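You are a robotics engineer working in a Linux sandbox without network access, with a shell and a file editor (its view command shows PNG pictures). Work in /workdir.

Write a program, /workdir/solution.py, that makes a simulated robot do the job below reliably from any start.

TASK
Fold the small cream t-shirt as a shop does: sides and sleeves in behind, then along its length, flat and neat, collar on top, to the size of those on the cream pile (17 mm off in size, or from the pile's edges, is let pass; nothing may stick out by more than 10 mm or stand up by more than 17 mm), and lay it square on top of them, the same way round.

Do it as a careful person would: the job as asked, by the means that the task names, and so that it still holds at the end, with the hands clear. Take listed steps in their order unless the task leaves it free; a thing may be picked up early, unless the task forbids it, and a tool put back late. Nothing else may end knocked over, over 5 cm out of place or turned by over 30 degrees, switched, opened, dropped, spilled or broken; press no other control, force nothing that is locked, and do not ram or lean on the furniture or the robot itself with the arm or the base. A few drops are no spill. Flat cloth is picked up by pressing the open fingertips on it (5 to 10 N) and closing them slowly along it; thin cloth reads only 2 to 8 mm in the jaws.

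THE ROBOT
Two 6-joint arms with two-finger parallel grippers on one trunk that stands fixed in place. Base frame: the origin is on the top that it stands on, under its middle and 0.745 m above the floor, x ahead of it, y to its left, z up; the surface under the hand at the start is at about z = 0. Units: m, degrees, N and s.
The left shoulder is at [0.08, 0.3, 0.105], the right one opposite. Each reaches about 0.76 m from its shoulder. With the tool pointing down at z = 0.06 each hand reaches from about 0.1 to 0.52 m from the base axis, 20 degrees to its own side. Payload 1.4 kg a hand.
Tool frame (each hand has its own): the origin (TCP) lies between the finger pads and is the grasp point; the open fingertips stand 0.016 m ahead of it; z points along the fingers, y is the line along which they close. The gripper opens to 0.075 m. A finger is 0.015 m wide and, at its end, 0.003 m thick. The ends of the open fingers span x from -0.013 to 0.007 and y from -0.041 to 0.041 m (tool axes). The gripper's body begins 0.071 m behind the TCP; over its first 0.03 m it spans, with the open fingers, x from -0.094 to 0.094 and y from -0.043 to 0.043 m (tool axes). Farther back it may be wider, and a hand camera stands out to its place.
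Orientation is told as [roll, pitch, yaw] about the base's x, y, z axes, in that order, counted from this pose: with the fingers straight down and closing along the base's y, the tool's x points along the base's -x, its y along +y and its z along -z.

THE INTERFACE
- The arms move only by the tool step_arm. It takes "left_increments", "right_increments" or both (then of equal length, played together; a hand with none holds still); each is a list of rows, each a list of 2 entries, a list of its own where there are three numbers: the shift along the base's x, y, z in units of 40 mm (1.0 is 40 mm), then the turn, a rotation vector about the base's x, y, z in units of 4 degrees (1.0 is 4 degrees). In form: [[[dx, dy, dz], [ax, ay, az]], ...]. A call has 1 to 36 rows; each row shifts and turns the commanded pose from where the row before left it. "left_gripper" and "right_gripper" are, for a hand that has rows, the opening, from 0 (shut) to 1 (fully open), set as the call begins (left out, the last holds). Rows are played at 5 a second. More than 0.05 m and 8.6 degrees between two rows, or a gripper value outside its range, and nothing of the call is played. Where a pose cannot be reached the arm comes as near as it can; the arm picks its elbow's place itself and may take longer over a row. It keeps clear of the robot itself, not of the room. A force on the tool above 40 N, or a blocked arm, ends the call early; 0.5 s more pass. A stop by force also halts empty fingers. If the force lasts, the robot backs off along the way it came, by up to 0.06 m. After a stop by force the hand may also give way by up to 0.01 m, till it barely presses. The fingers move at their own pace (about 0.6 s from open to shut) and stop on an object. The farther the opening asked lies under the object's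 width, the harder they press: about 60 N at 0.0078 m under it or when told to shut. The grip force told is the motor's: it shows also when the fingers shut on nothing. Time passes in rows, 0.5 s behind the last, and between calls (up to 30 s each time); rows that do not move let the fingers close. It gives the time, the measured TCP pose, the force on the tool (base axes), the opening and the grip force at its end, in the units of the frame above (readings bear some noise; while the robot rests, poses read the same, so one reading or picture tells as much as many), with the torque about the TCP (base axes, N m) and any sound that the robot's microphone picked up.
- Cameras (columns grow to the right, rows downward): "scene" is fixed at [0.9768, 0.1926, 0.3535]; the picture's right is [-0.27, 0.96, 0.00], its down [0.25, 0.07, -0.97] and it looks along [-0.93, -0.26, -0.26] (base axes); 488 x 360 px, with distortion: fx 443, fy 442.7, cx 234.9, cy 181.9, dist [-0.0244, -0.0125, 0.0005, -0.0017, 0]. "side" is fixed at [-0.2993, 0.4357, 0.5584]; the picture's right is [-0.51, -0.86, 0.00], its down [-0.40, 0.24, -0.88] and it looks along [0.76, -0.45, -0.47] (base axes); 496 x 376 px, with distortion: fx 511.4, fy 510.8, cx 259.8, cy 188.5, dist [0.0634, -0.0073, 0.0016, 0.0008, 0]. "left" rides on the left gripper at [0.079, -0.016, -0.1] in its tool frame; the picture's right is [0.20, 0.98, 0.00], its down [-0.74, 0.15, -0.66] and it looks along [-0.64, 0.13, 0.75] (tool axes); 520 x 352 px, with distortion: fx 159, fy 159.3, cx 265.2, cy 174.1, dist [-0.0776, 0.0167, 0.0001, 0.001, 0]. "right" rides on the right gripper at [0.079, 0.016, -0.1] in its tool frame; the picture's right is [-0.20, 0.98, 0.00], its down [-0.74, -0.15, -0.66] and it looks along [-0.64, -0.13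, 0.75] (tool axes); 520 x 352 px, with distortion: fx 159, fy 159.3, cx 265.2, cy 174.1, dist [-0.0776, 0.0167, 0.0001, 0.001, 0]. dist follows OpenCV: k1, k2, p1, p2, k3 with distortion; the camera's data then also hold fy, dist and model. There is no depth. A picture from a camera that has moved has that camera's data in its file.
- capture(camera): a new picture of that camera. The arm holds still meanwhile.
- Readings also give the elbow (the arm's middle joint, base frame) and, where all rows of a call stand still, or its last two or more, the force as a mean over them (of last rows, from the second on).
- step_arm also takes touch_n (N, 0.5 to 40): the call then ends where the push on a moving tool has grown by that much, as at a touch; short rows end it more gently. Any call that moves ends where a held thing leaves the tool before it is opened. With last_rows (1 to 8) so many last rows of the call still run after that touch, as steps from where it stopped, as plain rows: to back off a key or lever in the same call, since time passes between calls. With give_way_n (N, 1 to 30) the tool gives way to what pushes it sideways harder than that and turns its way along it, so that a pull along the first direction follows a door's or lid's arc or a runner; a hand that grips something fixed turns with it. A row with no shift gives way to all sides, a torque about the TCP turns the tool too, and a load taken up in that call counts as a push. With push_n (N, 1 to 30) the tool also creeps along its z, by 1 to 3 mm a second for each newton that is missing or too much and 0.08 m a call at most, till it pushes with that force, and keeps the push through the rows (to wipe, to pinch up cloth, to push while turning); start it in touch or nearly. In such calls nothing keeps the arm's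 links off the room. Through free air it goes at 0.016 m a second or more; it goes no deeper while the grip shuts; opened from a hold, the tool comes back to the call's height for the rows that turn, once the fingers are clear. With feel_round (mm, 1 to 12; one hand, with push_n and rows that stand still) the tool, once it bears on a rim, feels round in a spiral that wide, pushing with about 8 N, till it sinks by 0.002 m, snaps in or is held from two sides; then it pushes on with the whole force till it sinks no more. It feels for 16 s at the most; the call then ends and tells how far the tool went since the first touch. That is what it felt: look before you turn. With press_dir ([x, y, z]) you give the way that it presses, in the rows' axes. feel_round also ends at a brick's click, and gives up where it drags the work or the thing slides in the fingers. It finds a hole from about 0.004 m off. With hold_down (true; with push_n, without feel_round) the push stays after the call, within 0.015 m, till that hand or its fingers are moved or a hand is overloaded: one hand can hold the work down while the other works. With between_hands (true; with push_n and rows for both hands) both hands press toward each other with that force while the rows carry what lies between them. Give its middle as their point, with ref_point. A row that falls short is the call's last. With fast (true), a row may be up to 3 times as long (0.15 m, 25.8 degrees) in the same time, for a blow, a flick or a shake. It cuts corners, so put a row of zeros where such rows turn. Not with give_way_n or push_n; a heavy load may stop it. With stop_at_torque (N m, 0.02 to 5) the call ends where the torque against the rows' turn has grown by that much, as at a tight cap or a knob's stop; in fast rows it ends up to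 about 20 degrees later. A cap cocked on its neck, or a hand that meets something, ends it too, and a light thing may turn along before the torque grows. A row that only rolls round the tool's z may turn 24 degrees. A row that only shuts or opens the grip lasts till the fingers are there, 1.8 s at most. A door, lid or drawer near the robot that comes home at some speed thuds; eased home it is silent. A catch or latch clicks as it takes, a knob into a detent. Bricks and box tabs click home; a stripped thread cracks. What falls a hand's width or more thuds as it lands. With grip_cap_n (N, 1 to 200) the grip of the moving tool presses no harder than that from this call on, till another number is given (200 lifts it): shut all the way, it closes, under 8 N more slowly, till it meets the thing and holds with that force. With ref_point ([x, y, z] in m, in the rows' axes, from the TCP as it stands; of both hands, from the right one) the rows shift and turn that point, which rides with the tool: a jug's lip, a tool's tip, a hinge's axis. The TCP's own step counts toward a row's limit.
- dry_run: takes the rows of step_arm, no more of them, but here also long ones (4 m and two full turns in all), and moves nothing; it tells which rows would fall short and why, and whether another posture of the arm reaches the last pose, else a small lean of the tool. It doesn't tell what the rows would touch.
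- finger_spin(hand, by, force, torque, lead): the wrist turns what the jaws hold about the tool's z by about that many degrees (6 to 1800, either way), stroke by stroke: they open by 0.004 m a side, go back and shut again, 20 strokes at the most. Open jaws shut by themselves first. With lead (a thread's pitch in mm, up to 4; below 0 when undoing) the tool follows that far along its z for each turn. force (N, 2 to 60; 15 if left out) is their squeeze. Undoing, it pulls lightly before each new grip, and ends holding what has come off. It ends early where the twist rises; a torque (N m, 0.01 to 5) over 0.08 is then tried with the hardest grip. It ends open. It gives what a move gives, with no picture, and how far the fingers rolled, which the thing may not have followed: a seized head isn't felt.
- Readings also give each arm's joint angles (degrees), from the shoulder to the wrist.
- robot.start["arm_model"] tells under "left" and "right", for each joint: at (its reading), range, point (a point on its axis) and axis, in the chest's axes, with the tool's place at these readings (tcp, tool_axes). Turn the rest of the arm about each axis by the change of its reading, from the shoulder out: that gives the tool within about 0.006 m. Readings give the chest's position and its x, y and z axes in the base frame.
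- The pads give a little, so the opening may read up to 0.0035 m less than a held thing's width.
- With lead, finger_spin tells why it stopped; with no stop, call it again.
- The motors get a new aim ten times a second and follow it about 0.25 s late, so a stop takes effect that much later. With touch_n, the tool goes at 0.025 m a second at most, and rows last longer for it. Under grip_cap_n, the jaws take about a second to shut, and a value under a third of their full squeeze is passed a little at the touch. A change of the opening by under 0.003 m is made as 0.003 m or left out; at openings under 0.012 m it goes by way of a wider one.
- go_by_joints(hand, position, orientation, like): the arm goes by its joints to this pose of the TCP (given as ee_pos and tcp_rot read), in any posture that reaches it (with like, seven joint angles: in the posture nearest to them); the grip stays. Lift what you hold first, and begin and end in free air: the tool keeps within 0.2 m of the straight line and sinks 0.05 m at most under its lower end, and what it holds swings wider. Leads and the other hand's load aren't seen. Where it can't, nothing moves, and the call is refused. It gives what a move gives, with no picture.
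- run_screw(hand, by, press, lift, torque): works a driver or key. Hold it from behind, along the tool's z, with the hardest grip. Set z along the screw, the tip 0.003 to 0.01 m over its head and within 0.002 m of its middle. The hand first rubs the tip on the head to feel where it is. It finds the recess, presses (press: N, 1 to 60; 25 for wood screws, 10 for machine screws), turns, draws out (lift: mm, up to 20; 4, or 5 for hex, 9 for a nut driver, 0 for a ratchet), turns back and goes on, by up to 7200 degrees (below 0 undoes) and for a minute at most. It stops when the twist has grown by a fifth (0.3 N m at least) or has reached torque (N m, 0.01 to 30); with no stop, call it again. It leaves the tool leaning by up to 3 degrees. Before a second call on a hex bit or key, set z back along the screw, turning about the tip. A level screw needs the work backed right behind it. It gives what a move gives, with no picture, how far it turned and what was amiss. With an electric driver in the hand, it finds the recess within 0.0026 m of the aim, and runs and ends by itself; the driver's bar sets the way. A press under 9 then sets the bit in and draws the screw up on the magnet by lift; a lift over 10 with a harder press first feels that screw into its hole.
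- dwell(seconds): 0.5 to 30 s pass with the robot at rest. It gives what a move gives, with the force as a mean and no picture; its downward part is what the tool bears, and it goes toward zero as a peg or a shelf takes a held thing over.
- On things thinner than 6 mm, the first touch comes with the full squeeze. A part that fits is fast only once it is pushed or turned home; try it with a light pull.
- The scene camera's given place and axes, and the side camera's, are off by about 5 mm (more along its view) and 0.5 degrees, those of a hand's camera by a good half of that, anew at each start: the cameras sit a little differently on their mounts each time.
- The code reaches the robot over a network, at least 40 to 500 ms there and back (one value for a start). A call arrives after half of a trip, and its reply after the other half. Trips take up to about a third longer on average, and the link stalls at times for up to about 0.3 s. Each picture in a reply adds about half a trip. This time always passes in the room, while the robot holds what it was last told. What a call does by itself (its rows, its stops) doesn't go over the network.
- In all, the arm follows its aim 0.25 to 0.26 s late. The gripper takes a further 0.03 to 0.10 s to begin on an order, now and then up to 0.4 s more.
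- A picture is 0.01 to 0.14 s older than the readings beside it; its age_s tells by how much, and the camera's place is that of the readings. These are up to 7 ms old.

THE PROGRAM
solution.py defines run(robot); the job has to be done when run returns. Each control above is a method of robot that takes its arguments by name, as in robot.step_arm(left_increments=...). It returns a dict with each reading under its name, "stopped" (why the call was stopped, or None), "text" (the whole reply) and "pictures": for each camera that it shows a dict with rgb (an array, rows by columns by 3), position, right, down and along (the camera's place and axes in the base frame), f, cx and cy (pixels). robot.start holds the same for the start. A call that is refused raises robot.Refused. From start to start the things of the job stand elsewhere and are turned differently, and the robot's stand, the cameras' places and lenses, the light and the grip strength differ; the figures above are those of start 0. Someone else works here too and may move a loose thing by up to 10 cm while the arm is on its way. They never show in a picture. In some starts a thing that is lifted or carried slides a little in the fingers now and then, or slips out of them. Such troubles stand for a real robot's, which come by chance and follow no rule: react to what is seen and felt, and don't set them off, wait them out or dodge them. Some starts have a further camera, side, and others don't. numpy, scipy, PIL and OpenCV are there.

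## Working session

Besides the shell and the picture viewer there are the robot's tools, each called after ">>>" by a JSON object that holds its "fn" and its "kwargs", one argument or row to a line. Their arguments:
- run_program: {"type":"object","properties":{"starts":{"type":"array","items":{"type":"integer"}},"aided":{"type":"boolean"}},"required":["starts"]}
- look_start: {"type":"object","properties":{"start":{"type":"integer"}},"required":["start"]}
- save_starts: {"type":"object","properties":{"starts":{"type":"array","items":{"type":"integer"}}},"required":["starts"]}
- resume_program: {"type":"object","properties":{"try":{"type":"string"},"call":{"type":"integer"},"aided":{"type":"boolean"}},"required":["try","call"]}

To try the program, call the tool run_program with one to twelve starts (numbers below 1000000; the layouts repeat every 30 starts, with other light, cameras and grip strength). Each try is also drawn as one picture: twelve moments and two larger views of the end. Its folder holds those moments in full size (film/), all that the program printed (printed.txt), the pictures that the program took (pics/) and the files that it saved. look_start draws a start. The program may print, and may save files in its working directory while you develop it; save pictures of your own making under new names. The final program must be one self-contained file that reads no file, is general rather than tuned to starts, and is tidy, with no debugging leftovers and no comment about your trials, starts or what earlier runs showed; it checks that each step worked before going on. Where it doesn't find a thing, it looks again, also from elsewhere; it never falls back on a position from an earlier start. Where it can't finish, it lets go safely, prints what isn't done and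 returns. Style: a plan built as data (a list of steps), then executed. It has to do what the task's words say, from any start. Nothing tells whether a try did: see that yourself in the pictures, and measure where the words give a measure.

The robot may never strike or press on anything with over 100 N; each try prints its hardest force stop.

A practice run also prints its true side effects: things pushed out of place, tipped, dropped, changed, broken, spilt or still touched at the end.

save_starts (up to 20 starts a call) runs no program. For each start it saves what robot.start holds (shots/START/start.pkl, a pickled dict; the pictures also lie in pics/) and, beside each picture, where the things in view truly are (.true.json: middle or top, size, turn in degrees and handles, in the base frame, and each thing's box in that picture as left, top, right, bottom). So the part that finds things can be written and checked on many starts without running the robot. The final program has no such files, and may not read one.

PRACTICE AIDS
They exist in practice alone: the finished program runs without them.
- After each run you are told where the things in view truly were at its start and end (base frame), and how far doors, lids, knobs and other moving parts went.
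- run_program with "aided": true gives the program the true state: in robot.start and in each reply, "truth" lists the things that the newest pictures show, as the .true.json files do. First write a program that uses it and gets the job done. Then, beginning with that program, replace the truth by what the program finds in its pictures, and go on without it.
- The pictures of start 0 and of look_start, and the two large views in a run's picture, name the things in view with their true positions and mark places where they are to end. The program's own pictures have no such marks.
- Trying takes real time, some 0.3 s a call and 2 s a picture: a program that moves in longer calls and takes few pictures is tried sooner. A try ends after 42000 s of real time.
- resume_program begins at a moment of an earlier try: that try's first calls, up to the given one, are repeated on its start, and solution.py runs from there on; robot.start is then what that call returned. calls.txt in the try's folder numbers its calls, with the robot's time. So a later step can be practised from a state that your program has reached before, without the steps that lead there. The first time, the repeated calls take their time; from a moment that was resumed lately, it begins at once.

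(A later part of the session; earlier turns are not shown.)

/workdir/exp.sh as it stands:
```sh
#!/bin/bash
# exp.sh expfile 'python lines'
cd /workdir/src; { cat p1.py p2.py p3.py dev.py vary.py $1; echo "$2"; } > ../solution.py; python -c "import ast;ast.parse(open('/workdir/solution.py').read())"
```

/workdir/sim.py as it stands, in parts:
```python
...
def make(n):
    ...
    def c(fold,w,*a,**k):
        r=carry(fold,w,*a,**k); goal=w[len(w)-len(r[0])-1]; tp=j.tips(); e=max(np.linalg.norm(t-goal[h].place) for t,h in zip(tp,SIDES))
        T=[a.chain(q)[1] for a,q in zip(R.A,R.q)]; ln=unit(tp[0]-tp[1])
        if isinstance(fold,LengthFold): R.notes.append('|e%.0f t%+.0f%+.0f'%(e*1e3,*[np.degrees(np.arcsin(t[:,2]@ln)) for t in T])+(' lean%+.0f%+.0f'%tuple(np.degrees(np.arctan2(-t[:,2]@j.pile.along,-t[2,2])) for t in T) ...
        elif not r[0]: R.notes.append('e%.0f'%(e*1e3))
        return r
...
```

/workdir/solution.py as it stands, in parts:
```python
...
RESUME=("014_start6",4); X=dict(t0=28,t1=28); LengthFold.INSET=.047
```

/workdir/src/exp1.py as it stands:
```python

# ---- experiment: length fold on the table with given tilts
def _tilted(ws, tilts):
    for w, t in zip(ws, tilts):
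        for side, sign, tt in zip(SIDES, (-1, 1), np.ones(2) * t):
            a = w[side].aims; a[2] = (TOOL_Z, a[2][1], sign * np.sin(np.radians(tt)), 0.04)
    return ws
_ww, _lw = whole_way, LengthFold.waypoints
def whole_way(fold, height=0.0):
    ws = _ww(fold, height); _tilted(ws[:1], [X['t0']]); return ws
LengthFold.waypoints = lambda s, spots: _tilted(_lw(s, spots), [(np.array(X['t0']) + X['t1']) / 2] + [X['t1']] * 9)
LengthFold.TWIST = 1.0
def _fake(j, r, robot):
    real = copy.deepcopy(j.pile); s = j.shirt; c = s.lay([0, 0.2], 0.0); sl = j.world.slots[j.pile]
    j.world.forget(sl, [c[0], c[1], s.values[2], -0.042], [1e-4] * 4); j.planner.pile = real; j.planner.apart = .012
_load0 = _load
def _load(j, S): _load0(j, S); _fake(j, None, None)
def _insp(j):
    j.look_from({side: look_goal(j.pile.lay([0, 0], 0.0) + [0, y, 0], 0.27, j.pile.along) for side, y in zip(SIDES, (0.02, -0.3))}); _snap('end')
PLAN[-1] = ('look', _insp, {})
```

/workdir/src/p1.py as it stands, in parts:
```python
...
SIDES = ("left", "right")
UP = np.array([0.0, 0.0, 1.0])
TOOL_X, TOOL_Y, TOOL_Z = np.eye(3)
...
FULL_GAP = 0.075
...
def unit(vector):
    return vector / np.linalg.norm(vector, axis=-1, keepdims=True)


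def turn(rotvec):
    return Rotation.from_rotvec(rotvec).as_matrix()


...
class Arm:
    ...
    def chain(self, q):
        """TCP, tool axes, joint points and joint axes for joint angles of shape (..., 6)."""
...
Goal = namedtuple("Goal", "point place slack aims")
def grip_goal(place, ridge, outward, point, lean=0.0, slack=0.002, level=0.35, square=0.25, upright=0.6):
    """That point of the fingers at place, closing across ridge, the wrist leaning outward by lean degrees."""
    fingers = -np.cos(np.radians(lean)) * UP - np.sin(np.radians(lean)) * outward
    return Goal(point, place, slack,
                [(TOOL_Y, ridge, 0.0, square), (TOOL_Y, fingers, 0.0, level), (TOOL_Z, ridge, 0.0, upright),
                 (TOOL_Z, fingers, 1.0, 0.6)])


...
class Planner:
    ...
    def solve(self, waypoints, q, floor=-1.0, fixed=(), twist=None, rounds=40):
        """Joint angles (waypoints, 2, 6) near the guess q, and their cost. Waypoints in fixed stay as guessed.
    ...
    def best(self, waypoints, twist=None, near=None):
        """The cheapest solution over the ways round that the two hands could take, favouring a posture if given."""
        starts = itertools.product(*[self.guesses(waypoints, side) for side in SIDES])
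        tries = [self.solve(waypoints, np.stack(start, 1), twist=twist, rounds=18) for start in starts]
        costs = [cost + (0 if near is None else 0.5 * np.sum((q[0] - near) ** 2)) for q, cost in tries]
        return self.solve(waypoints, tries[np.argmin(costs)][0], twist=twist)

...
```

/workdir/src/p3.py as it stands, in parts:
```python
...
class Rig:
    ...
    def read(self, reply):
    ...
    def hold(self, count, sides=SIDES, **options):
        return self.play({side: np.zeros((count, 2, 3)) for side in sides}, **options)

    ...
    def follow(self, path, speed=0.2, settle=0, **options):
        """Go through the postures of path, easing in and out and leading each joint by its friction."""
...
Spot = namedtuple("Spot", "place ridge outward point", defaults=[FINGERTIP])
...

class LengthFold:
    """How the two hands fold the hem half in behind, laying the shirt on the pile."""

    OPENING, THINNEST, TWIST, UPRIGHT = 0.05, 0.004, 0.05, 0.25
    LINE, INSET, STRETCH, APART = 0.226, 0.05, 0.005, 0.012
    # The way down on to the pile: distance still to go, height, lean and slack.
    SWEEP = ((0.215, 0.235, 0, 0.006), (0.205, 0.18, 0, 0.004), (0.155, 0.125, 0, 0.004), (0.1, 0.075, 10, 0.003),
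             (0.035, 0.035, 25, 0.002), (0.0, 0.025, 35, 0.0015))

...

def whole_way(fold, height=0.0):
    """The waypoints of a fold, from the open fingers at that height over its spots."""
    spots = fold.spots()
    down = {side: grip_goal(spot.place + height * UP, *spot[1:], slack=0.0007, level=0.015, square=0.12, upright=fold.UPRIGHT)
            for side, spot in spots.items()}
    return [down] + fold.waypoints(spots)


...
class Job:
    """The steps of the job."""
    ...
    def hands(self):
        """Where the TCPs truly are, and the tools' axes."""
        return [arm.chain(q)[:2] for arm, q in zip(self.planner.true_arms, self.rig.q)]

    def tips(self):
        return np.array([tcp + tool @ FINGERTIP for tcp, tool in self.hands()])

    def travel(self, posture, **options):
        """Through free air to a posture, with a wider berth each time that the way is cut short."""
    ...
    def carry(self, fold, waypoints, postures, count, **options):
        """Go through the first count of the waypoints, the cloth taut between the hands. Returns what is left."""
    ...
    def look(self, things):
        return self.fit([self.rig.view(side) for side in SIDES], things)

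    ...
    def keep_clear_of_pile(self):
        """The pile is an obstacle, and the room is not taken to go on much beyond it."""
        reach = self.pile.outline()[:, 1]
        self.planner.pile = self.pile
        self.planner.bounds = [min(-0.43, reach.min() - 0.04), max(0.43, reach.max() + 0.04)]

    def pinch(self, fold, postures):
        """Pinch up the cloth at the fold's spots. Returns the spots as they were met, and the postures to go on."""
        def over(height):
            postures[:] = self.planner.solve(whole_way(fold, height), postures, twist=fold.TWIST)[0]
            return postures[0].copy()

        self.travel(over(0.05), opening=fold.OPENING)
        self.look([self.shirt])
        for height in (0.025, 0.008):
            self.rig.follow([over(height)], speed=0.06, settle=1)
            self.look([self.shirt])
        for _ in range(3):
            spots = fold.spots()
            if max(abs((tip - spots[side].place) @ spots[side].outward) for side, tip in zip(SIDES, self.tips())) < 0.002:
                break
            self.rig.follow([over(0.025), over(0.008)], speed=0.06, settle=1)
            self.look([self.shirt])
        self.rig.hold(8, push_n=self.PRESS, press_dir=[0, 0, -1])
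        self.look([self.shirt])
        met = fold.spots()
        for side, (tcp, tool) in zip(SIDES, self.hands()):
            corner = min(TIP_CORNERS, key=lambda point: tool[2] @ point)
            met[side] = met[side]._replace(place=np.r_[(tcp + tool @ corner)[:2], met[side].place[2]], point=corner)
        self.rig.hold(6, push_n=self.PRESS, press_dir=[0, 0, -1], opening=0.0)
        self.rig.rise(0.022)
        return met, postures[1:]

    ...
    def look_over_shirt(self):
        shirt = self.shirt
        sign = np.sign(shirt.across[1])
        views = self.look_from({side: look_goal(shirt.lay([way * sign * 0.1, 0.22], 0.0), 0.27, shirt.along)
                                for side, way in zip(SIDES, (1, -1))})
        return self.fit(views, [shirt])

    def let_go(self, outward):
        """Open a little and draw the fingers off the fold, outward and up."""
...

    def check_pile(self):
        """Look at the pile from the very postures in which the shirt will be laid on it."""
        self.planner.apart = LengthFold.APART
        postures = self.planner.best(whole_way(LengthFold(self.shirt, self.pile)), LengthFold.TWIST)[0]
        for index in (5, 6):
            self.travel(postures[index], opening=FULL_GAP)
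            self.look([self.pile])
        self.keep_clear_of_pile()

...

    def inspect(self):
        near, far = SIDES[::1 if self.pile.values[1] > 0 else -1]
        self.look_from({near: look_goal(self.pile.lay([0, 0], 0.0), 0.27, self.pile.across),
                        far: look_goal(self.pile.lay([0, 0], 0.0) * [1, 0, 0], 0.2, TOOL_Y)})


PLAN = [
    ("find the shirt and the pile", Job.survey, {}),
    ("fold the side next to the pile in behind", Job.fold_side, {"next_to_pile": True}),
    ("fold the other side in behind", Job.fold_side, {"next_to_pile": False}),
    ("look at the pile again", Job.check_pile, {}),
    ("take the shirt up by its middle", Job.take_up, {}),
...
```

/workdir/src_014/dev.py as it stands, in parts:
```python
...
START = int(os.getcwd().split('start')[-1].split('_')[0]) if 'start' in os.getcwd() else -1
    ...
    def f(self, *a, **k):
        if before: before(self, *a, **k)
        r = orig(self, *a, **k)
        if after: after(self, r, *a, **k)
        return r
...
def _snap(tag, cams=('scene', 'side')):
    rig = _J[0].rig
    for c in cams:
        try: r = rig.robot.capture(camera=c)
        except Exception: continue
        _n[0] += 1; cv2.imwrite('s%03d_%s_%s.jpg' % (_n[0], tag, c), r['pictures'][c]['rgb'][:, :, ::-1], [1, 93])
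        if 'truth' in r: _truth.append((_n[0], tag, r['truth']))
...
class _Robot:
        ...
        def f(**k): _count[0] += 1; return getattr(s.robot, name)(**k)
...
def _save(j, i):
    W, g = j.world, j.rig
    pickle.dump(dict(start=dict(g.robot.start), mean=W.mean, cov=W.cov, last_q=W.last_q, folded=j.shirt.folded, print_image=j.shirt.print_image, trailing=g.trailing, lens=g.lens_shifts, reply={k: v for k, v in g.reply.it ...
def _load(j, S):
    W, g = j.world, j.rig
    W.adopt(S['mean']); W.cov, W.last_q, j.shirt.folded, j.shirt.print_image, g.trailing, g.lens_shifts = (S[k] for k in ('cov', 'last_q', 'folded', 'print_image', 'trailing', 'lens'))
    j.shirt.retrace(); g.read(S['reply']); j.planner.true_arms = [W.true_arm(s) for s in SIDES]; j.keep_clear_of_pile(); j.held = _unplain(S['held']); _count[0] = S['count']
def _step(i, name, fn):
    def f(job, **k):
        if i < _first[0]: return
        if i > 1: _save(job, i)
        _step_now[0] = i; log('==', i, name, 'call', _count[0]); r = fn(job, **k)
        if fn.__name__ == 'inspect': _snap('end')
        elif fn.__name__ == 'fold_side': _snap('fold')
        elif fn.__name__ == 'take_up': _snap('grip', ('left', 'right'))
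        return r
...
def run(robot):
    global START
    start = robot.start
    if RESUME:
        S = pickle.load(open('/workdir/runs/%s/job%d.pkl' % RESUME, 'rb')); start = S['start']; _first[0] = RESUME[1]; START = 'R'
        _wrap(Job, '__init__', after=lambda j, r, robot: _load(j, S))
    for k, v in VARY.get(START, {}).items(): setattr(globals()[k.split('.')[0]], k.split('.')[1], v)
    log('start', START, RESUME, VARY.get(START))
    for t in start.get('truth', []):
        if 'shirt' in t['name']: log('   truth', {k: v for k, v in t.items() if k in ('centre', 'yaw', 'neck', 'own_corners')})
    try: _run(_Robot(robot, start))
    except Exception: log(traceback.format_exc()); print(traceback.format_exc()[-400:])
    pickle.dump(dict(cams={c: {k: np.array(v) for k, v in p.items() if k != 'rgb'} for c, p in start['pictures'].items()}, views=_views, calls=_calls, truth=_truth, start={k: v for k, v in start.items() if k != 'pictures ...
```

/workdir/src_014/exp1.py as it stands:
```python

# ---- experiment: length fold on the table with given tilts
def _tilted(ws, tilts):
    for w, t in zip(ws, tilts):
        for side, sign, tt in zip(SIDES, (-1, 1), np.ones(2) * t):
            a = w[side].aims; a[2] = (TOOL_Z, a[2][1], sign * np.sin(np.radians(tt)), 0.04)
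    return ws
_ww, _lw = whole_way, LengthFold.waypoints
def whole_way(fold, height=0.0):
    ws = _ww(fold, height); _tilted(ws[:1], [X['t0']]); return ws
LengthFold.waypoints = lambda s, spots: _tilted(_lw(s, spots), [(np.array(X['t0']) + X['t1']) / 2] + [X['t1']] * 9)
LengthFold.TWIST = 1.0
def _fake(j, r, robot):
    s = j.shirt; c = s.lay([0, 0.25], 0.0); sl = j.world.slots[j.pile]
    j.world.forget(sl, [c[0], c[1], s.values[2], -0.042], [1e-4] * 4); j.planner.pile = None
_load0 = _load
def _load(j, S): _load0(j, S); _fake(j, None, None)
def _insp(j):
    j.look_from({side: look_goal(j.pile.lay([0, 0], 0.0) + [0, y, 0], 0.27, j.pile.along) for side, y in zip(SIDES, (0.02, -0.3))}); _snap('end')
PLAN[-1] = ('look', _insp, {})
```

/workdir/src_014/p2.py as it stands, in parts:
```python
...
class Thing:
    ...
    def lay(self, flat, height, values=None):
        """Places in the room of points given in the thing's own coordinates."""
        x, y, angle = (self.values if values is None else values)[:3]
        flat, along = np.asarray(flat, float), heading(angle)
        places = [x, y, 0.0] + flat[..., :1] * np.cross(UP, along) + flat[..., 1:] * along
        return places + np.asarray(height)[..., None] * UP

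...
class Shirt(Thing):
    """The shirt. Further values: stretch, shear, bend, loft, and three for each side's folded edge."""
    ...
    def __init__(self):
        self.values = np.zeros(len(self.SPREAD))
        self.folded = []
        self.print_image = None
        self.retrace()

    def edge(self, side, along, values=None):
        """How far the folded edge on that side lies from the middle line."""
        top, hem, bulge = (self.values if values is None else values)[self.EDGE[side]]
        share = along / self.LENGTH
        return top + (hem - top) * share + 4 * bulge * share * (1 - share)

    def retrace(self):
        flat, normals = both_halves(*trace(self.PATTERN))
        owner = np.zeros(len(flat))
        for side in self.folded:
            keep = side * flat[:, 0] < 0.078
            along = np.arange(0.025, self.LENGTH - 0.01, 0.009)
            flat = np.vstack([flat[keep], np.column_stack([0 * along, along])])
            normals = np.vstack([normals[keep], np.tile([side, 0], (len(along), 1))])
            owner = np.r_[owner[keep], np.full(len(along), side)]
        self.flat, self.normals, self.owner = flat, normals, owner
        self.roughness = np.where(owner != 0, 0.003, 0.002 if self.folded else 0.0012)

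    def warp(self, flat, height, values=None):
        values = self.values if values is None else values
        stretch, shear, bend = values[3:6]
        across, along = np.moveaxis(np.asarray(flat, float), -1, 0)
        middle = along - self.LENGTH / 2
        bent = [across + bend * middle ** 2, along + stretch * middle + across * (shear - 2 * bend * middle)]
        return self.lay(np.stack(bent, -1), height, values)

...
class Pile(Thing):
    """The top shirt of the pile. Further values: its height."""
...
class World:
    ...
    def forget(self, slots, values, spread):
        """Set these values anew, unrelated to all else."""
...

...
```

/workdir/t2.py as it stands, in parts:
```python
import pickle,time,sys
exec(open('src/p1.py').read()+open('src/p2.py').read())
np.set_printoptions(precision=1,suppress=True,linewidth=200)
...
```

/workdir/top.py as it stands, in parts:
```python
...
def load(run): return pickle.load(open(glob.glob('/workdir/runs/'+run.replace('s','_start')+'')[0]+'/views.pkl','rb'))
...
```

```bash
cd /workdir && export OMP_NUM_THREADS=1 OPENBLAS_NUM_THREADS=1; cat > hang2.py <<'E'
# shape of the shirt in its own frame at each snapshot of the length fold
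import pickle,sys,numpy as np
np.set_printoptions(precision=0,suppress=True,linewidth=220)
for d in sys.argv[1:]:
    D=pickle.load(open(d+'/views.pkl','rb')); T=[]
    for n,tag,t in D['truth']:
        for x in t:
            if 'neck' in x and not (T and T[-1][0]==n-1 and T[-1][1]==tag and tag!='x' and (T[-1][0]%2)!=(n%2) and len(T[-1])==3): T.append((n,tag,x))
            elif 'neck' in x: T[-1]=T[-1]+(1,)
    k=max(i for i,t in enumerate(T) if t[2]['top_z']<.04 and t[1] in('grip','fold')and (t[1]=='grip' or not any(u[1]=='grip' for u in T))); s=d[5:]
    for n,tag,x,*_ in T[k:]:
        O=np.array(x['own_corners']); C=np.array(x['corners']); N=np.array(x['neck']); o=np.argsort(np.linalg.norm(C-N,axis=1)); f=lambda a,b:np.linalg.norm(a-b)*1e3
        s+=' | %s hem%.0f slv%.0f'%(tag[0],f(O[0],O[1]),f(O[2],O[3]))
        if x['top_z']<.1 and tag!='held': s+=' W%.0f/%.0f top%.0f'%(f(C[o[0]],C[o[1]]),f(C[o[2]],C[o[3]]),x['top_z']*1e3)
    print(s)
E
python hang2.py runs/01[456]_start6; grep -v fit runs/016_start6/log.txt | cut -c1-150 | tail -24; python crop.py v/a.jpg 4 340 016s6:held:0 016s6:held:1 016s6:held:2 016s6:end:0
```

```text
014_start6 | g hem58 slv128 W173/177 top32 | h hem106 slv54 | h hem115 slv40 | h hem143 slv38 | h hem145 slv36 | e hem145 slv35 W240/161 top75
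015_start6 | g hem53 slv129 W173/181 top34 | h hem61 slv75 | h hem53 slv74 | h hem64 slv83 | h hem65 slv81 | e hem65 slv82 W199/159 top44
016_start6 | g hem41 slv128 W163/173 top31 | h hem70 slv62 | h hem58 slv59 | h hem70 slv57 | h hem71 slv57 | e hem72 slv57 W214/159 top43
== 4 take the shirt up by its middle call 61
t114 w7 n25 open=0.05 tips [415.6  -2.2  59.2] [406.1 -69.   65.1] gap [49.7 50. ] Fz -0.9 0.2 
      miss [2.  0.3 1.2] [-0.3 -0.8  7. ] dq [0.3 4.8]
t116 w9 n5 tips [414.8   3.6  34.5] [404.9 -72.2  38.6] gap [49.7 50. ] Fz 0.6 1.0 
      miss [ 0.3 -0.3  1.5] [-1.  -0.1  5.6] dq [0.8 0.8]
t119 w14 n4 tips [414.2   5.   15.3] [406.6 -71.8  16.7] gap [49.7 50. ] Fz 0.3 1.0 
      miss [-0.7  0.  -0.7] [0.5 0.3 0.7] dq [0.7 0.3]
t122 w37 n8 push=7.0 tips [415.6   2.9   6. ] [408.3 -68.    1.6] gap [49.7 50. ] Fz 8.0 4.3 
t130 w145 n6 push=7.0 open=0.0 tips [420.4  -2.4   6.7] [411.8 -62.9   0.3] gap [5.8 7.2] Fz 8.7 7.4 
t131 w163 n3 tips [416.9  -0.1   8.4] [410.6 -63.8   2.5] gap [5.8 7.2] Fz 1.2 2.5 
== 5 fold the shirt along its length on to the pile call 78
t135 w207 n14 tips [403.8   3.1 231.3] [394.1 -76.5 220. ] gap [5.8 6.8] Fz -1.2 -0.2 
      miss [-10.4  -3.9  -6.8] [-13.1  -1.4 -15.1] dq [1.6 3.4]
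t139 w241 n12 tips [555.5 -17.1 244.1] [548.6 -99.1 236.8] gap [5.8 6.8] Fz -1.2 -0.7 
      miss [-4.3 -0.5  5.4] [-1.4 -0.5  0.8] dq [1.3 0.5]
t144 w281 n19 tips [387.8   8.2  38.1] [373.2 -76.5  34.5] gap [5.4 6.8] Fz 0.3 -0.6 
      miss [ 5.1  0.5 -1.4] [ 1.1 -2.6 -1.8] dq [0.6 0.5]
t147 w301 n7 tips [351.1  13.2  32.3] [338.5 -69.8  27.3] gap [5.8 6.8] Fz 0.4 0.2 
      miss [3.4 0.6 3. ] [ 1.2 -0.7  1.1] dq [0.8 0.6]
t149 w316 n3 open=0.028 tips [353.1  18.4  29.9] [339.2 -72.   25.7] gap [27.7 28.1] Fz 0.0 0.1 
t151 w324 n7 tips [335.1  42.8 101.7] [318.5 -89.2  97.6] gap [27.7 28.1] Fz -0.6 -1.4 
      miss [-0.6  3.9 -1.8] [-0.9 -1.3 -2.2] dq [1.2 0.7]
t158 w327 n29 open=0.075 tips [448.4  38.1 140.9] [ 449.2 -285.5  138.6] gap [74.9 74.9] Fz -2.1 -0.4 
      miss [-2.   2.   3.7] [-1.9  0.5  1.8] dq [1.2 0.7]
```

View /workdir/v/a.jpg

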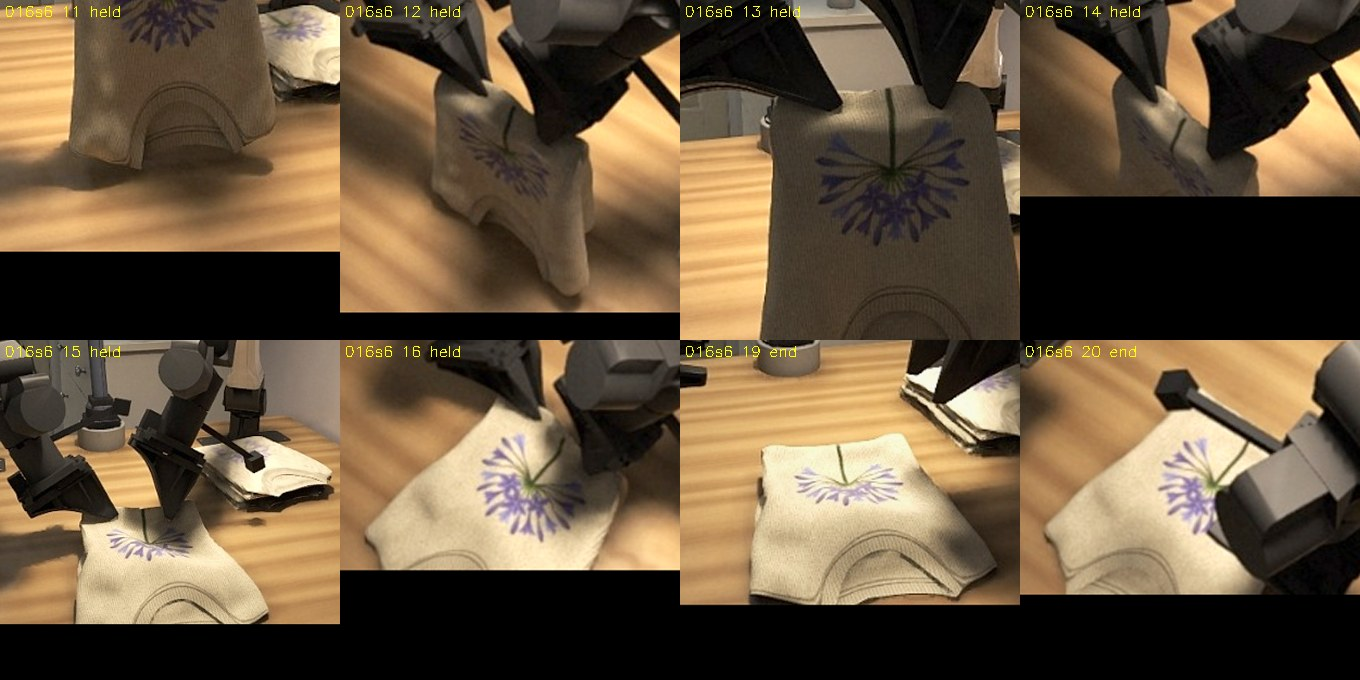

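```bash
cd /workdir && cat > src/exp2.py <<'E'

# ---- experiment: a row of hand poses in one hang
def _pose_goal(place, R, point):
    return Goal(point, place, 0.002, [(TOOL_Y, R[:, 0], 0.0, .04), (TOOL_Y, R[:, 2], 0.0, .04), (TOOL_Z, R[:, 0], 0.0, .04), (TOOL_Z, R[:, 2], 1.0, .6)])
def _hang(j):
    spots, _ = j.held; H = j.hands(); ridge, way = spots['left'].ridge, spots['left'].outward
    P = [t + T @ spots[s].point for s, (t, T) in zip(SIDES, H)]; mid = (P[0] + P[1]) / 2; half = np.linalg.norm(P[0] - P[1]) / 2 + .002
    j.planner.apart = 0.0
    def go(centre, tw=0, yaw=0, span=0, lean=0, snap=True, speed=.1):
        w = {}
        for s, sg, (t, T) in zip(SIDES, (1, -1), H):
            inward = unit(np.cross(UP, ridge)) * sg; back = UP * sg * np.sign(np.cross(ridge, way)[2])
            R = turn(np.cross(UP, way) * np.radians(lean)) @ turn(back * np.radians(yaw)) @ turn(inward * np.radians(tw)) @ T
            w[s] = _pose_goal(centre + sg * (half + span / 2e3) * ridge, R, spots[s].point)
        q, cost = j.planner.solve([w], j.rig.q[None]); path = np.linspace(j.rig.q, q[0], 4)[1:]
        ws = [{s: Goal(w[s].point, (lambda c: c[0] + c[1] @ w[s].point)(a.chain(j.rig.q[k])) * (1 - f) + f * w[s].place, .001, [(ax, d, (a.chain(p[k])[1] @ ax) @ d, .04) for ax, d, _, _ in w[s].aims]) for k, (s, a) in enumerate(zip(SIDES, j.planner.true_arms))} for f, p in zip((1 / 3, 2 / 3, 1), path)]
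        path = j.planner.solve(ws, path)[0]; _step_now[0] = 0; j.rig.follow(path, speed=speed, settle=4 if snap else 0)
        if snap:
            _snap('held'); x = [x for _, _, t in _truth[-2:] for x in t if 'neck' in x][-1]; M = np.array([ridge, way, UP]); O = (np.array(x['own_corners']) - centre) @ M.T * 1e3
            print('tw%d yaw%d sp%d ln%d c%.0f tilt' % (tw, yaw, span, lean, cost), *['%.0f' % (-sg * np.degrees(np.arcsin(T[:, 2] @ ridge))) for sg, (t, T) in zip((1, -1), j.hands())], 'gap', j.rig.gaps * 1e3, 'hem%.0f slv%.0f' % (abs(O[0, 0] - O[1, 0]), abs(O[2, 0] - O[3, 0])), *np.round(O).astype(int), 'neck', np.round((np.array(x['neck']) - centre) @ M.T * 1e3).astype(int))
    go(mid + .12 * UP, snap=False); c = mid * [1, 1, 0] + .25 * UP - .03 * way
    for cfg in X['cfgs']: go(c, *cfg)
PLAN[5:] = [('hang', _hang, {})]
E
cat src/exp1.py src/exp2.py | sed 's/^_load0.*//; s/^def _load(j, S).*//' > src/exp2b.py
./exp.sh exp2b.py 'RESUME=("014_start6",4); X=dict(t0=18,t1=18,cfgs=[(0,0),(15,0),(30,0),(45,0),(0,0),(0,30),(0,-30),(25,30),(25,-30),(25,0,-20),(25,0,8),(25,0,0,50),(0,0)]); LengthFold.INSET=.027'
```

```text
(no output)
```

>>> {"fn": "resume_program", "kwargs": {
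  "try": "014_start6",
  "call": 61,
  "aided": true
}}

```text
start 6: the program ran to its end; ended at 184 s after 63 calls; force stops 0; side effects: print tee is still touched; picture: runs/017_start6/film.png
truly, at the start (base frame, m): small cream t-shirt middle [0.44, -0.145, 0.002], its own corners (two of the hem, then the upper outer ends) [[0.22, 0.036, 0.002], [0.198, -0.296, 0.002], [0.537, -0.405, 0.003], [0.572, 0.099, 0.003]], the middle of its top edge [0.643, -0.159, 0.002], 100% lying open; folded cream t-shirt middle [0.252, 0.23, 0.031], turned -81.0 degrees; folded cream t-shirt middle [0.254, 0.227, 0.01], turned -83.0 degrees; paper offcut middle [0.28, -0.58, 0.015], its own corners [[0.223, -0.545, 0.015], [0.218, -0.605, 0.015], [0.337, -0.615, 0.015], [0.342, -0.555, 0.015]], 100% lying open; desk fan middle [0.702, -0.595, 0.215], turned -20.0 degrees
truly, at the end (base frame, m): small cream t-shirt middle [0.458, -0.023, 0.167], its own corners (two of the hem, then the upper outer ends) [[0.462, 0.038, 0.071], [0.436, -0.095, 0.078], [0.461, -0.026, 0.072], [0.449, -0.016, 0.089]], the middle of its top edge [0.476, -0.006, 0.056], 10% lying open; folded cream t-shirt middle [0.252, 0.23, 0.031], turned -81.0 degrees; folded cream t-shirt middle [0.254, 0.227, 0.01], turned -83.0 degrees
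tw0 yaw0 sp0 ln0 c96 tilt 29 25 gap [5.  6.5] hem84 slv55 [  49    1 -189] [ -36    1 -177] [  38  -19 -170] [ -17    2 -161] neck [  19  -22 -203]
tw15 yaw0 sp0 ln0 c37 tilt 39 35 gap [5.  6.5] hem61 slv50 [  33   13 -191] [ -28    8 -176] [  34   -7 -173] [ -16   18 -160] neck [  22  -17 -207]
tw30 yaw0 sp0 ln0 c7 tilt 52 51 gap [5.  6.5] hem40 slv26 [  38    7 -169] [  -2   23 -171] [  37  -12 -163] [  12   38 -140] neck [  20  -18 -185]
tw45 yaw0 sp0 ln0 c0 tilt 64 65 gap [5.  6.1] hem43 slv29 [  25   13 -178] [ -19   14 -175] [  23   -5 -171] [  -5   36 -146] neck [   3  -19 -194]
tw0 yaw0 sp0 ln0 c96 tilt 29 27 gap [5.  6.1] hem116 slv23 [  59   -3 -187] [ -56   -3 -170] [  21  -16 -171] [  -2    9 -162] neck [  16  -30 -200]
tw0 yaw30 sp0 ln0 c179 tilt 24 29 gap [5.  6.1] hem107 slv13 [  50  -10 -187] [ -57    0 -182] [  11  -18 -185] [  -2    8 -162] neck [  29  -44 -204]
tw0 yaw-30 sp0 ln0 c184 tilt 28 30 gap [5.  6.1] hem138 slv2 [  78  -14 -196] [ -60  -12 -175] [  13   -9 -179] [  15    6 -180] neck [  11  -30 -208]
tw25 yaw30 sp0 ln0 c106 tilt 35 46 gap [4.7 6.1] hem70 slv17 [  45  -10 -176] [ -25    3 -181] [  28  -23 -177] [  11   21 -151] neck [  48  -56 -190]
tw25 yaw-30 sp0 ln0 c158 tilt 51 48 gap [4.7 6.1] hem77 slv30 [  28   13 -194] [ -48    5 -177] [  19   -1 -177] [ -11   30 -166] neck [  12  -22 -208]
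tw25 yaw0 sp-20 ln0 c16 tilt 47 46 gap [4.7 6.1] hem64 slv20 [  37  -13 -173] [ -27    3 -181] [  32  -21 -179] [  13   19 -149] neck [  48  -55 -186]
tw25 yaw0 sp8 ln0 c15 tilt 47 46 gap [4.7 6.1] hem79 slv32 [  27   11 -202] [ -52   -6 -181] [  15   -4 -184] [ -17   24 -174] neck [   7  -22 -218]
tw25 yaw0 sp0 ln50 c0 tilt 45 47 gap [4.7 5. ] hem106 slv10 [  58  -14 -187] [ -49  -16 -180] [  25  -16 -175] [  14    5 -164] neck [  35  -30 -196]
tw0 yaw0 sp0 ln0 c96 tilt 29 26 gap [4.7 4.7] hem135 slv9 [  71  -12 -179] [ -64   -2 -172] [   7  -18 -178] [  15   -5 -161] neck [  28  -31 -194]
```

```bash
cd /workdir && export OMP_NUM_THREADS=1 OPENBLAS_NUM_THREADS=1 && python - <<'E'
p='src/p3.py'; s=open(p).read()
a=s.index('class LengthFold:'); b=s.index('def whole_way')
s=s[:a]+'''class CrossHold:
    """How the two hands hold the strip side by side, on a line across it."""

    OPENING, THINNEST, TWIST, UPRIGHT = 0.05, 0.004, 0.05, 0.25
    INSET, STRETCH, APART = 0.027, 0.0, 0.012
    # Where the line lies, and whether the hem (1) or the collar (-1) is outward of it.
    LINE, OUTWARD = 0.0, 1
    # The fingers' way: distance outward, height, lean and slack.
    WAY = ()

    def __init__(self, shirt):
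        self.shirt = shirt

    def spots(self):
        shirt = self.shirt
        collar, middle, hem = (shirt.warp([(shirt.edge(1, along) - shirt.edge(-1, along)) / 2, along], 0.008)
                               for along in (0.02, self.LINE, Shirt.LENGTH - 0.02))
        way = unit(hem - collar)
        half = (shirt.edge(1, self.LINE) + shirt.edge(-1, self.LINE)) / 2 - self.INSET
        ridge = np.cross(UP, way) * np.sign(way[0])
        return {side: Spot(middle + sign * half * ridge, ridge, self.OUTWARD * way) for side, sign in zip(SIDES, (1, -1))}

    def pair(self, spots, middle, ridge, outward, **options):
        half = np.linalg.norm(spots["left"].place - spots["right"].place) / 2 + self.STRETCH
        return {side: grip_goal(middle + sign * half * ridge, ridge, outward, spots[side].point, **options)
                for side, sign in zip(SIDES, (1, -1))}

    def waypoints(self, spots):
        start, (_, ridge, outward, _) = (spots["left"].place + spots["right"].place) / 2 * [1, 1, 0], spots["left"]
        return [self.pair(spots, start + distance * outward + height * UP, ridge, outward, lean=lean, slack=slack)
                for distance, height, lean, slack in self.WAY]


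class HemTuck(CrossHold):
    """Turns the hem in behind."""

    LINE = 0.352
    WAY = ((-0.035, 0.05, 0, 0.006), (-0.075, 0.095, 0, 0.004), (-0.05, 0.055, 0, 0.004), (-0.02, 0.028, 15, 0.003),
           (-0.005, 0.016, 30, 0.002))


class HalfFold(CrossHold):
    """Draws the middle of the strip on over the tucked hem, so that the fold rolls up to the fingers."""

    LINE = 0.226
    WAY = ((0.03, 0.05, 0, 0.005), (0.075, 0.08, 0, 0.005), (0.125, 0.085, 0, 0.005), (0.175, 0.06, 5, 0.004),
           (0.215, 0.032, 15, 0.003), (0.24, 0.02, 25, 0.002))


class Transfer(CrossHold):
    """Carries the folded shirt by its shoulders, which holds all its layers, and lays it on the pile."""

    LINE, OUTWARD = 0.04, -1
    WAY = ((-0.06, 0.11, 0, 0.008), (-0.13, 0.215, 0, 0.01))
    SWEEP = ((0.165, 0.205, 0, 0.006), (0.16, 0.16, 0, 0.004), (0.12, 0.115, 0, 0.004), (0.075, 0.075, 5, 0.003),
             (0.03, 0.045, 10, 0.002), (0.0, 0.03, 15, 0.0015))

    def __init__(self, shirt, pile):
        self.shirt, self.pile = shirt, pile

    def waypoints(self, spots):
        pile, lift = self.pile, super().waypoints(spots)
        _, ridge, outward, _ = spots["left"]
        pile_ridge = pile.across * np.sign(pile.across @ ridge)
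        end = pile.lay([0, Pile.PATTERN[0, 1] + self.LINE + self.OPENING / 2 - 0.003], pile.top)
        sweep = [self.pair(spots, end + rest * pile.along + height * UP, pile_ridge, -pile.along, lean=lean, slack=slack)
                 for rest, height, lean, slack in self.SWEEP]
        first, last = ((waypoint["left"].place + waypoint["right"].place) / 2 for waypoint in (lift[-1], sweep[0]))
        between = self.pair(spots, (first + last) / 2 * [1, 1, 0] + (last[2] + 0.008) * UP, unit(ridge + pile_ridge),
                            unit(outward - pile.along), slack=np.array([0.03, 0.03, 0.006]))
        return [*lift, between, *sweep]


'''+s[b:]
a=s.index('    def check_pile'); b=s.index('    def inspect')
s=s[:a]+'''    def fold_across(self, kind):
        fold, shirt = kind(self.shirt), self.shirt
        self.planner.apart = fold.APART
        spots, postures = self.pinch(fold, self.planner.best(whole_way(fold), fold.TWIST)[0])
        rest = self.carry(fold, fold.waypoints(spots), postures, 2, speed=0.08)
        self.carry(fold, *rest, len(rest[0]), speed=0.08, settle=1)
        outward = spots["left"].outward
        self.let_go(outward)
        slots = self.world.slots[shirt]
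        shift = fold.WAY[-1][0] * outward[:2]
        self.world.forget(slots[:3], shirt.values[:3] + [*shift, 0], [0.015, 0.015, 0.04])
        shirt.extent = fold.LINE - 0.03
        shirt.retrace()
        self.look_over_shirt()

    def check_pile(self):
        """Look at the pile from the very postures in which the shirt will be laid on it."""
        postures = self.planner.best(whole_way(Transfer(self.shirt, self.pile)), Transfer.TWIST)[0]
        for index in (5, 6):
            self.travel(postures[index], opening=FULL_GAP)
            self.look([self.pile])
        self.keep_clear_of_pile()

    def take_up(self):
        fold = Transfer(self.shirt, self.pile)
        self.held = self.pinch(fold, self.planner.best(whole_way(fold), fold.TWIST)[0])

    def lay_on_pile(self):
        fold, (spots, postures) = Transfer(self.shirt, self.pile), self.held
        rest = self.carry(fold, fold.waypoints(spots), postures, 2, speed=0.1, settle=1)
        rest = self.carry(fold, *rest, 2, speed=0.1, settle=3)
        rest = self.carry(fold, *rest, 4, speed=0.08)
        self.carry(fold, *rest, 1, speed=0.05, settle=1)
        self.let_go(-self.pile.along)

'''+s[b:]
s=s.replace('''    ("look at the pile again",''','''    ("turn the hem in behind", Job.fold_across, {"kind": HemTuck}),
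    ("fold the shirt in half along its length", Job.fold_across, {"kind": HalfFold}),
    ("look at the pile again",''').replace('take the shirt up by its middle','take the shirt up by its shoulders').replace('fold the shirt along its length on to the pile','lay the shirt on the pile')
s=s.replace("shirt.lay([way * sign * 0.1, 0.22], 0.0)","shirt.lay([way * sign * 0.1, shirt.extent / 2], 0.0)")
s=s.replace('''        self.rig.hold(6, push_n=self.PRESS, press_dir=[0, 0, -1], opening=0.0)
''','''        before = self.tips()
        self.rig.hold(6, push_n=self.PRESS, press_dir=[0, 0, -1], opening=0.0)
        for side, slide in zip(SIDES, self.tips() - before):
            met[side] = met[side]._replace(place=met[side].place + 0.5 * slide * [1, 1, 0])
''')
open(p,'w').write(s)
p='src/p2.py'; s=open(p).read()
s=s.replace("""        self.folded = []
""","""        self.folded, self.extent = [], self.LENGTH
""")
s=s.replace("""        self.flat, self.normals, self.owner = flat, normals, owner
        self.roughness = np.where(owner != 0,""","""        keep = flat[:, 1] <= self.extent
        self.flat, self.normals, self.owner = flat[keep], normals[keep], owner[keep]
        self.roughness = np.where(self.owner != 0,""")
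open(p,'w').write(s)
p='src/dev.py'; s=open(p).read()
s=s.replace("fn.__name__ == 'fold_side'","fn.__name__.startswith('fold_')").replace("folded=j.shirt.folded, print_image","folded=j.shirt.folded, extent=j.shirt.extent, apart=j.planner.apart, print_image")
s=s.replace("    j.shirt.retrace(); g.read","    j.shirt.extent = S.get('extent', Shirt.LENGTH); j.planner.apart = S.get('apart', 0); j.shirt.retrace(); g.read")
s=s.replace("_first[0] = RESUME[1]; START = 'R'","_first[0] = RESUME[-1]; START = 'R'").replace("job%d.pkl' % RESUME,","job%d.pkl' % RESUME[:2],")
open(p,'w').write(s)
s=open('sim.py').read().replace('isinstance(fold,LengthFold)','isinstance(fold,CrossHold)'); open('sim.py','w').write(s)
E
timeout 550 python sim.py v/o.pkl 6 1 12 18 11 28 0; echo > src/none.py; ./exp.sh none.py 'RESUME=("014_start6",4,3)'
```

```text
6 653 8s arm-arm 12 @177 self 20 @520 limit 2.0 @598 e10 e10 |e10 t-16+23 |e10 t-15+24 lean+3+17 |e10 t-15+25 |e10 t-15+26 lean+8-22 |e12 t-31+29 |e10 t-32+32 |e10 t-22+32 |e10 t-21+32 lean+13-9
1 646 9s arm-arm 12 @178 self 52 @503 limit 3.3 @594 e10 e10 |e10 t-17+23 |e10 t-17+23 lean+16+12 |e10 t-15+25 |e10 t-15+26 lean+15-33 |e15 t+6+48 |e8 t+12+51 |e10 t+13+48 |e10 t+13+48 lean-5-12
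12 621 8s arm-arm 14 @196 self 59 @91 limit 3.7 @176 e10 e10 |e10 t-32+33 |e10 t-32+33 lean+15+7 |e10 t-24+17 |e10 t-26+19 lean+3-18 |e15 t-56-7 |e6 t-62-11 |e10 t-61-18 |e10 t-60-19 lean-17-1
18 641 9s arm-arm 3 @584 self 7 @412 limit 2.4 @587 e10 e10 |e10 t-35+30 |e10 t-34+29 lean+19+11 |e10 t-41+16 |e10 t-39+10 lean-9+6 |e18 t+4+50 |e7 t+15+55 |e10 t+20+60 |e10 t+20+60 lean-5-14
11 631 7s arm-arm 16 @550 self 9 @427 limit 3.3 @570 e10 e10 |e10 t-37+28 |e10 t-37+28 lean-7+25 |e10 t-32+29 |e10 t-31+29 lean-16+19 |e14 t-7+44 |e11 t-4+46 |e10 t+2+47 |e10 t+4+47 lean+7+39
28 591 8s arm-arm 15 @146 self 9 @392 limit 3.3 @529 e10 e10 |e10 t-24+21 |e10 t-24+20 lean-4+13 |e10 t-21+21 |e10 t-23+22 lean-12-21 |e13 t-19+37 |e11 t-17+39 |e10 t-12+39 |e10 t-11+39 lean+8+46
0 584 9s arm-arm 12 @42 self 73 @315 limit 3.8 @476 e10 e10 |e10 t-32+33 |e10 t-32+33 lean+4+13 |e10 t-25+15 |e10 t-27+16 lean-6-21 |e14 t-47-5 |e11 t-49-9 |e10 t-50-10 |e10 t-49-10 lean-21-6
```

>>> {"fn": "resume_program", "kwargs": {
  "try": "014_start6",
  "call": 61,
  "aided": true
}}

```text
start 6: the program ran to its end; ended at 245 s after 97 calls; force stops 0; side effects: none; picture: runs/018_start6/film.png
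truly, at the start (base frame, m): small cream t-shirt middle [0.44, -0.145, 0.002], its own corners (two of the hem, then the upper outer ends) [[0.22, 0.036, 0.002], [0.198, -0.296, 0.002], [0.537, -0.405, 0.003], [0.572, 0.099, 0.003]], the middle of its top edge [0.643, -0.159, 0.002], 100% lying open; folded cream t-shirt middle [0.252, 0.23, 0.031], turned -81.0 degrees; folded cream t-shirt middle [0.254, 0.227, 0.01], turned -83.0 degrees; paper offcut middle [0.28, -0.58, 0.015], its own corners [[0.223, -0.545, 0.015], [0.218, -0.605, 0.015], [0.337, -0.615, 0.015], [0.342, -0.555, 0.015]], 100% lying open; desk fan middle [0.702, -0.595, 0.215], turned -20.0 degrees
truly, at the end (base frame, m): small cream t-shirt middle [0.211, 0.179, 0.046], its own corners (two of the hem, then the upper outer ends) [[0.243, 0.06, 0.009], [0.187, 0.023, 0.013], [0.219, 0.26, 0.065], [0.23, 0.193, 0.045]], the middle of its top edge [0.306, 0.225, 0.043], 31% lying open; folded cream t-shirt middle [0.252, 0.23, 0.031], turned -81.0 degrees; folded cream t-shirt middle [0.254, 0.227, 0.01], turned -83.0 degrees
```

```bash
cd /workdir && export OMP_NUM_THREADS=1 OPENBLAS_NUM_THREADS=1; cat > steps.py <<'E'
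# the shirt at each snapshot from the first length step on: in the frame of its neck and sides (flat), or the pile's (end)
import pickle,sys,numpy as np
np.set_printoptions(precision=0,suppress=True,linewidth=220)
for d in sys.argv[1:]:
    D=pickle.load(open(d+'/views.pkl','rb')); last=None; print(d)
    for n,tag,t in D['truth']:
        X=[x for x in t if 'neck' in x]
        if not X or (last and last[0]==n-1 and last[1]==tag and not last[2]): last=(n,tag,True) if X else last; continue
        last=(n,tag,False); x=X[0]; O=np.array(x['own_corners']); C=np.array(x['corners']); N=np.array(x['neck']); f=lambda a,b:np.linalg.norm(a-b)*1e3
        o=np.argsort(np.linalg.norm(C-N,axis=1)); s='%3d %-5s hem%3.0f slv%3.0f top%3.0f'%(n,tag,f(O[0],O[1]),f(O[2],O[3]),x['top_z']*1e3)
        if tag!='held':
            al=(C[o[2:]].mean(0)-N)*[1,1,0]; al/=np.linalg.norm(al); M=np.array([np.cross([0,0,1],al),al,[0,0,1]]); g=lambda p:np.round((p-N*[1,1,0])@M.T*1e3).astype(int)
            s+=' W%.0f/%.0f own %s corn %s'%(f(C[o[0]],C[o[1]]),f(C[o[2]],C[o[3]]),' '.join(map(str,g(O))),' '.join(map(str,g(C[o]))))
        print(s)
E
python steps.py runs/018_start6; grep -v 'fit\|miss' runs/018_start6/log.txt | cut -c1-150 | grep '==\|open=0.0 \|CUT\|Error\|open=0.028'; python crop.py v/a.jpg 4 340 018s6:held:0 018s6:fold:0 018s6:held:2 018s6:fold:1  018s6:held:4 018s6:held:5 018s6:held:7 018s6:end:0
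```

```text
runs/018_start6
  9 held  hem 49 slv128 top109
 11 held  hem 63 slv128 top 37
 15 fold  hem 64 slv128 top 40 W172/145 own [-23 295   1] [ 40 304   3] [-63  71  14] [63 66  1] corn [76  0 18] [-95  16   2] [-70 329  19] [ 70 359   2]
 25 held  hem 69 slv127 top 88
 27 held  hem 62 slv126 top 47
 31 fold  hem 61 slv125 top 48 W170/150 own [-15 105  22] [ 45 104  13] [-67  65  10] [58 68  1] corn [73  3 19] [-96  13   2] [-75 213  21] [ 75 215  16]
 45 grip  hem 60 slv109 top 47 W145/152 own [-19  82  15] [40 85  2] [-64  34   4] [44 42  1] corn [54 -1  5] [-89  23   1] [ 76 188  21] [-76 198  14]
 47 held  hem 60 slv 91 top229
 49 held  hem 63 slv 87 top264
 51 held  hem 66 slv 69 top109
 53 held  hem 67 slv 70 top 95
 55 end   hem 67 slv 71 top 79 W121/119 own [ 68 163   9] [ 53 228  13] [-87  35  65] [-33  76  45] corn [-65 -68  50] [-136   30   55] [ 58 220  11] [-58 244  30]
== 3 turn the hem in behind call 61
t120 w78 n6 push=7.0 open=0.0 tips [301.9  32.7   4.8] [290.1 -68.1   8.2] gap [5. 5.] Fz 8.4 7.8 
t129 w157 n3 open=0.028 tips [303.6  39.2  19. ] [291.4 -72.5  21.6] gap [28.1 27.7] Fz 0.4 1.0 
== 4 fold the shirt in half along its length call 89
t165 w299 n6 push=7.0 open=0.0 tips [411.5  21.3   8.2] [396.5 -82.4  10.6] gap [4.3 6.1] Fz 8.6 7.9 
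t176 w411 n3 open=0.028 tips [171.8  57.2  28. ] [157.  -54.2  23.5] gap [28.1 27.7] Fz 0.2 -0.2 
== 5 look at the pile again call 117
== 6 take the shirt up by its shoulders call 123
t216 w550 n6 push=7.0 open=0.0 tips [334.6  45.8   9.5] [321.7 -67.5  10.4] gap [6.5 4.7] Fz 8.8 8.2 
== 7 lay the shirt on the pile call 139
t236 w799 n3 open=0.028 tips [283.  290.5  73.6] [303.  174.4  78.7] gap [28.1 27.7] Fz -1.0 -0.3 
== 8 check the result call 153
```

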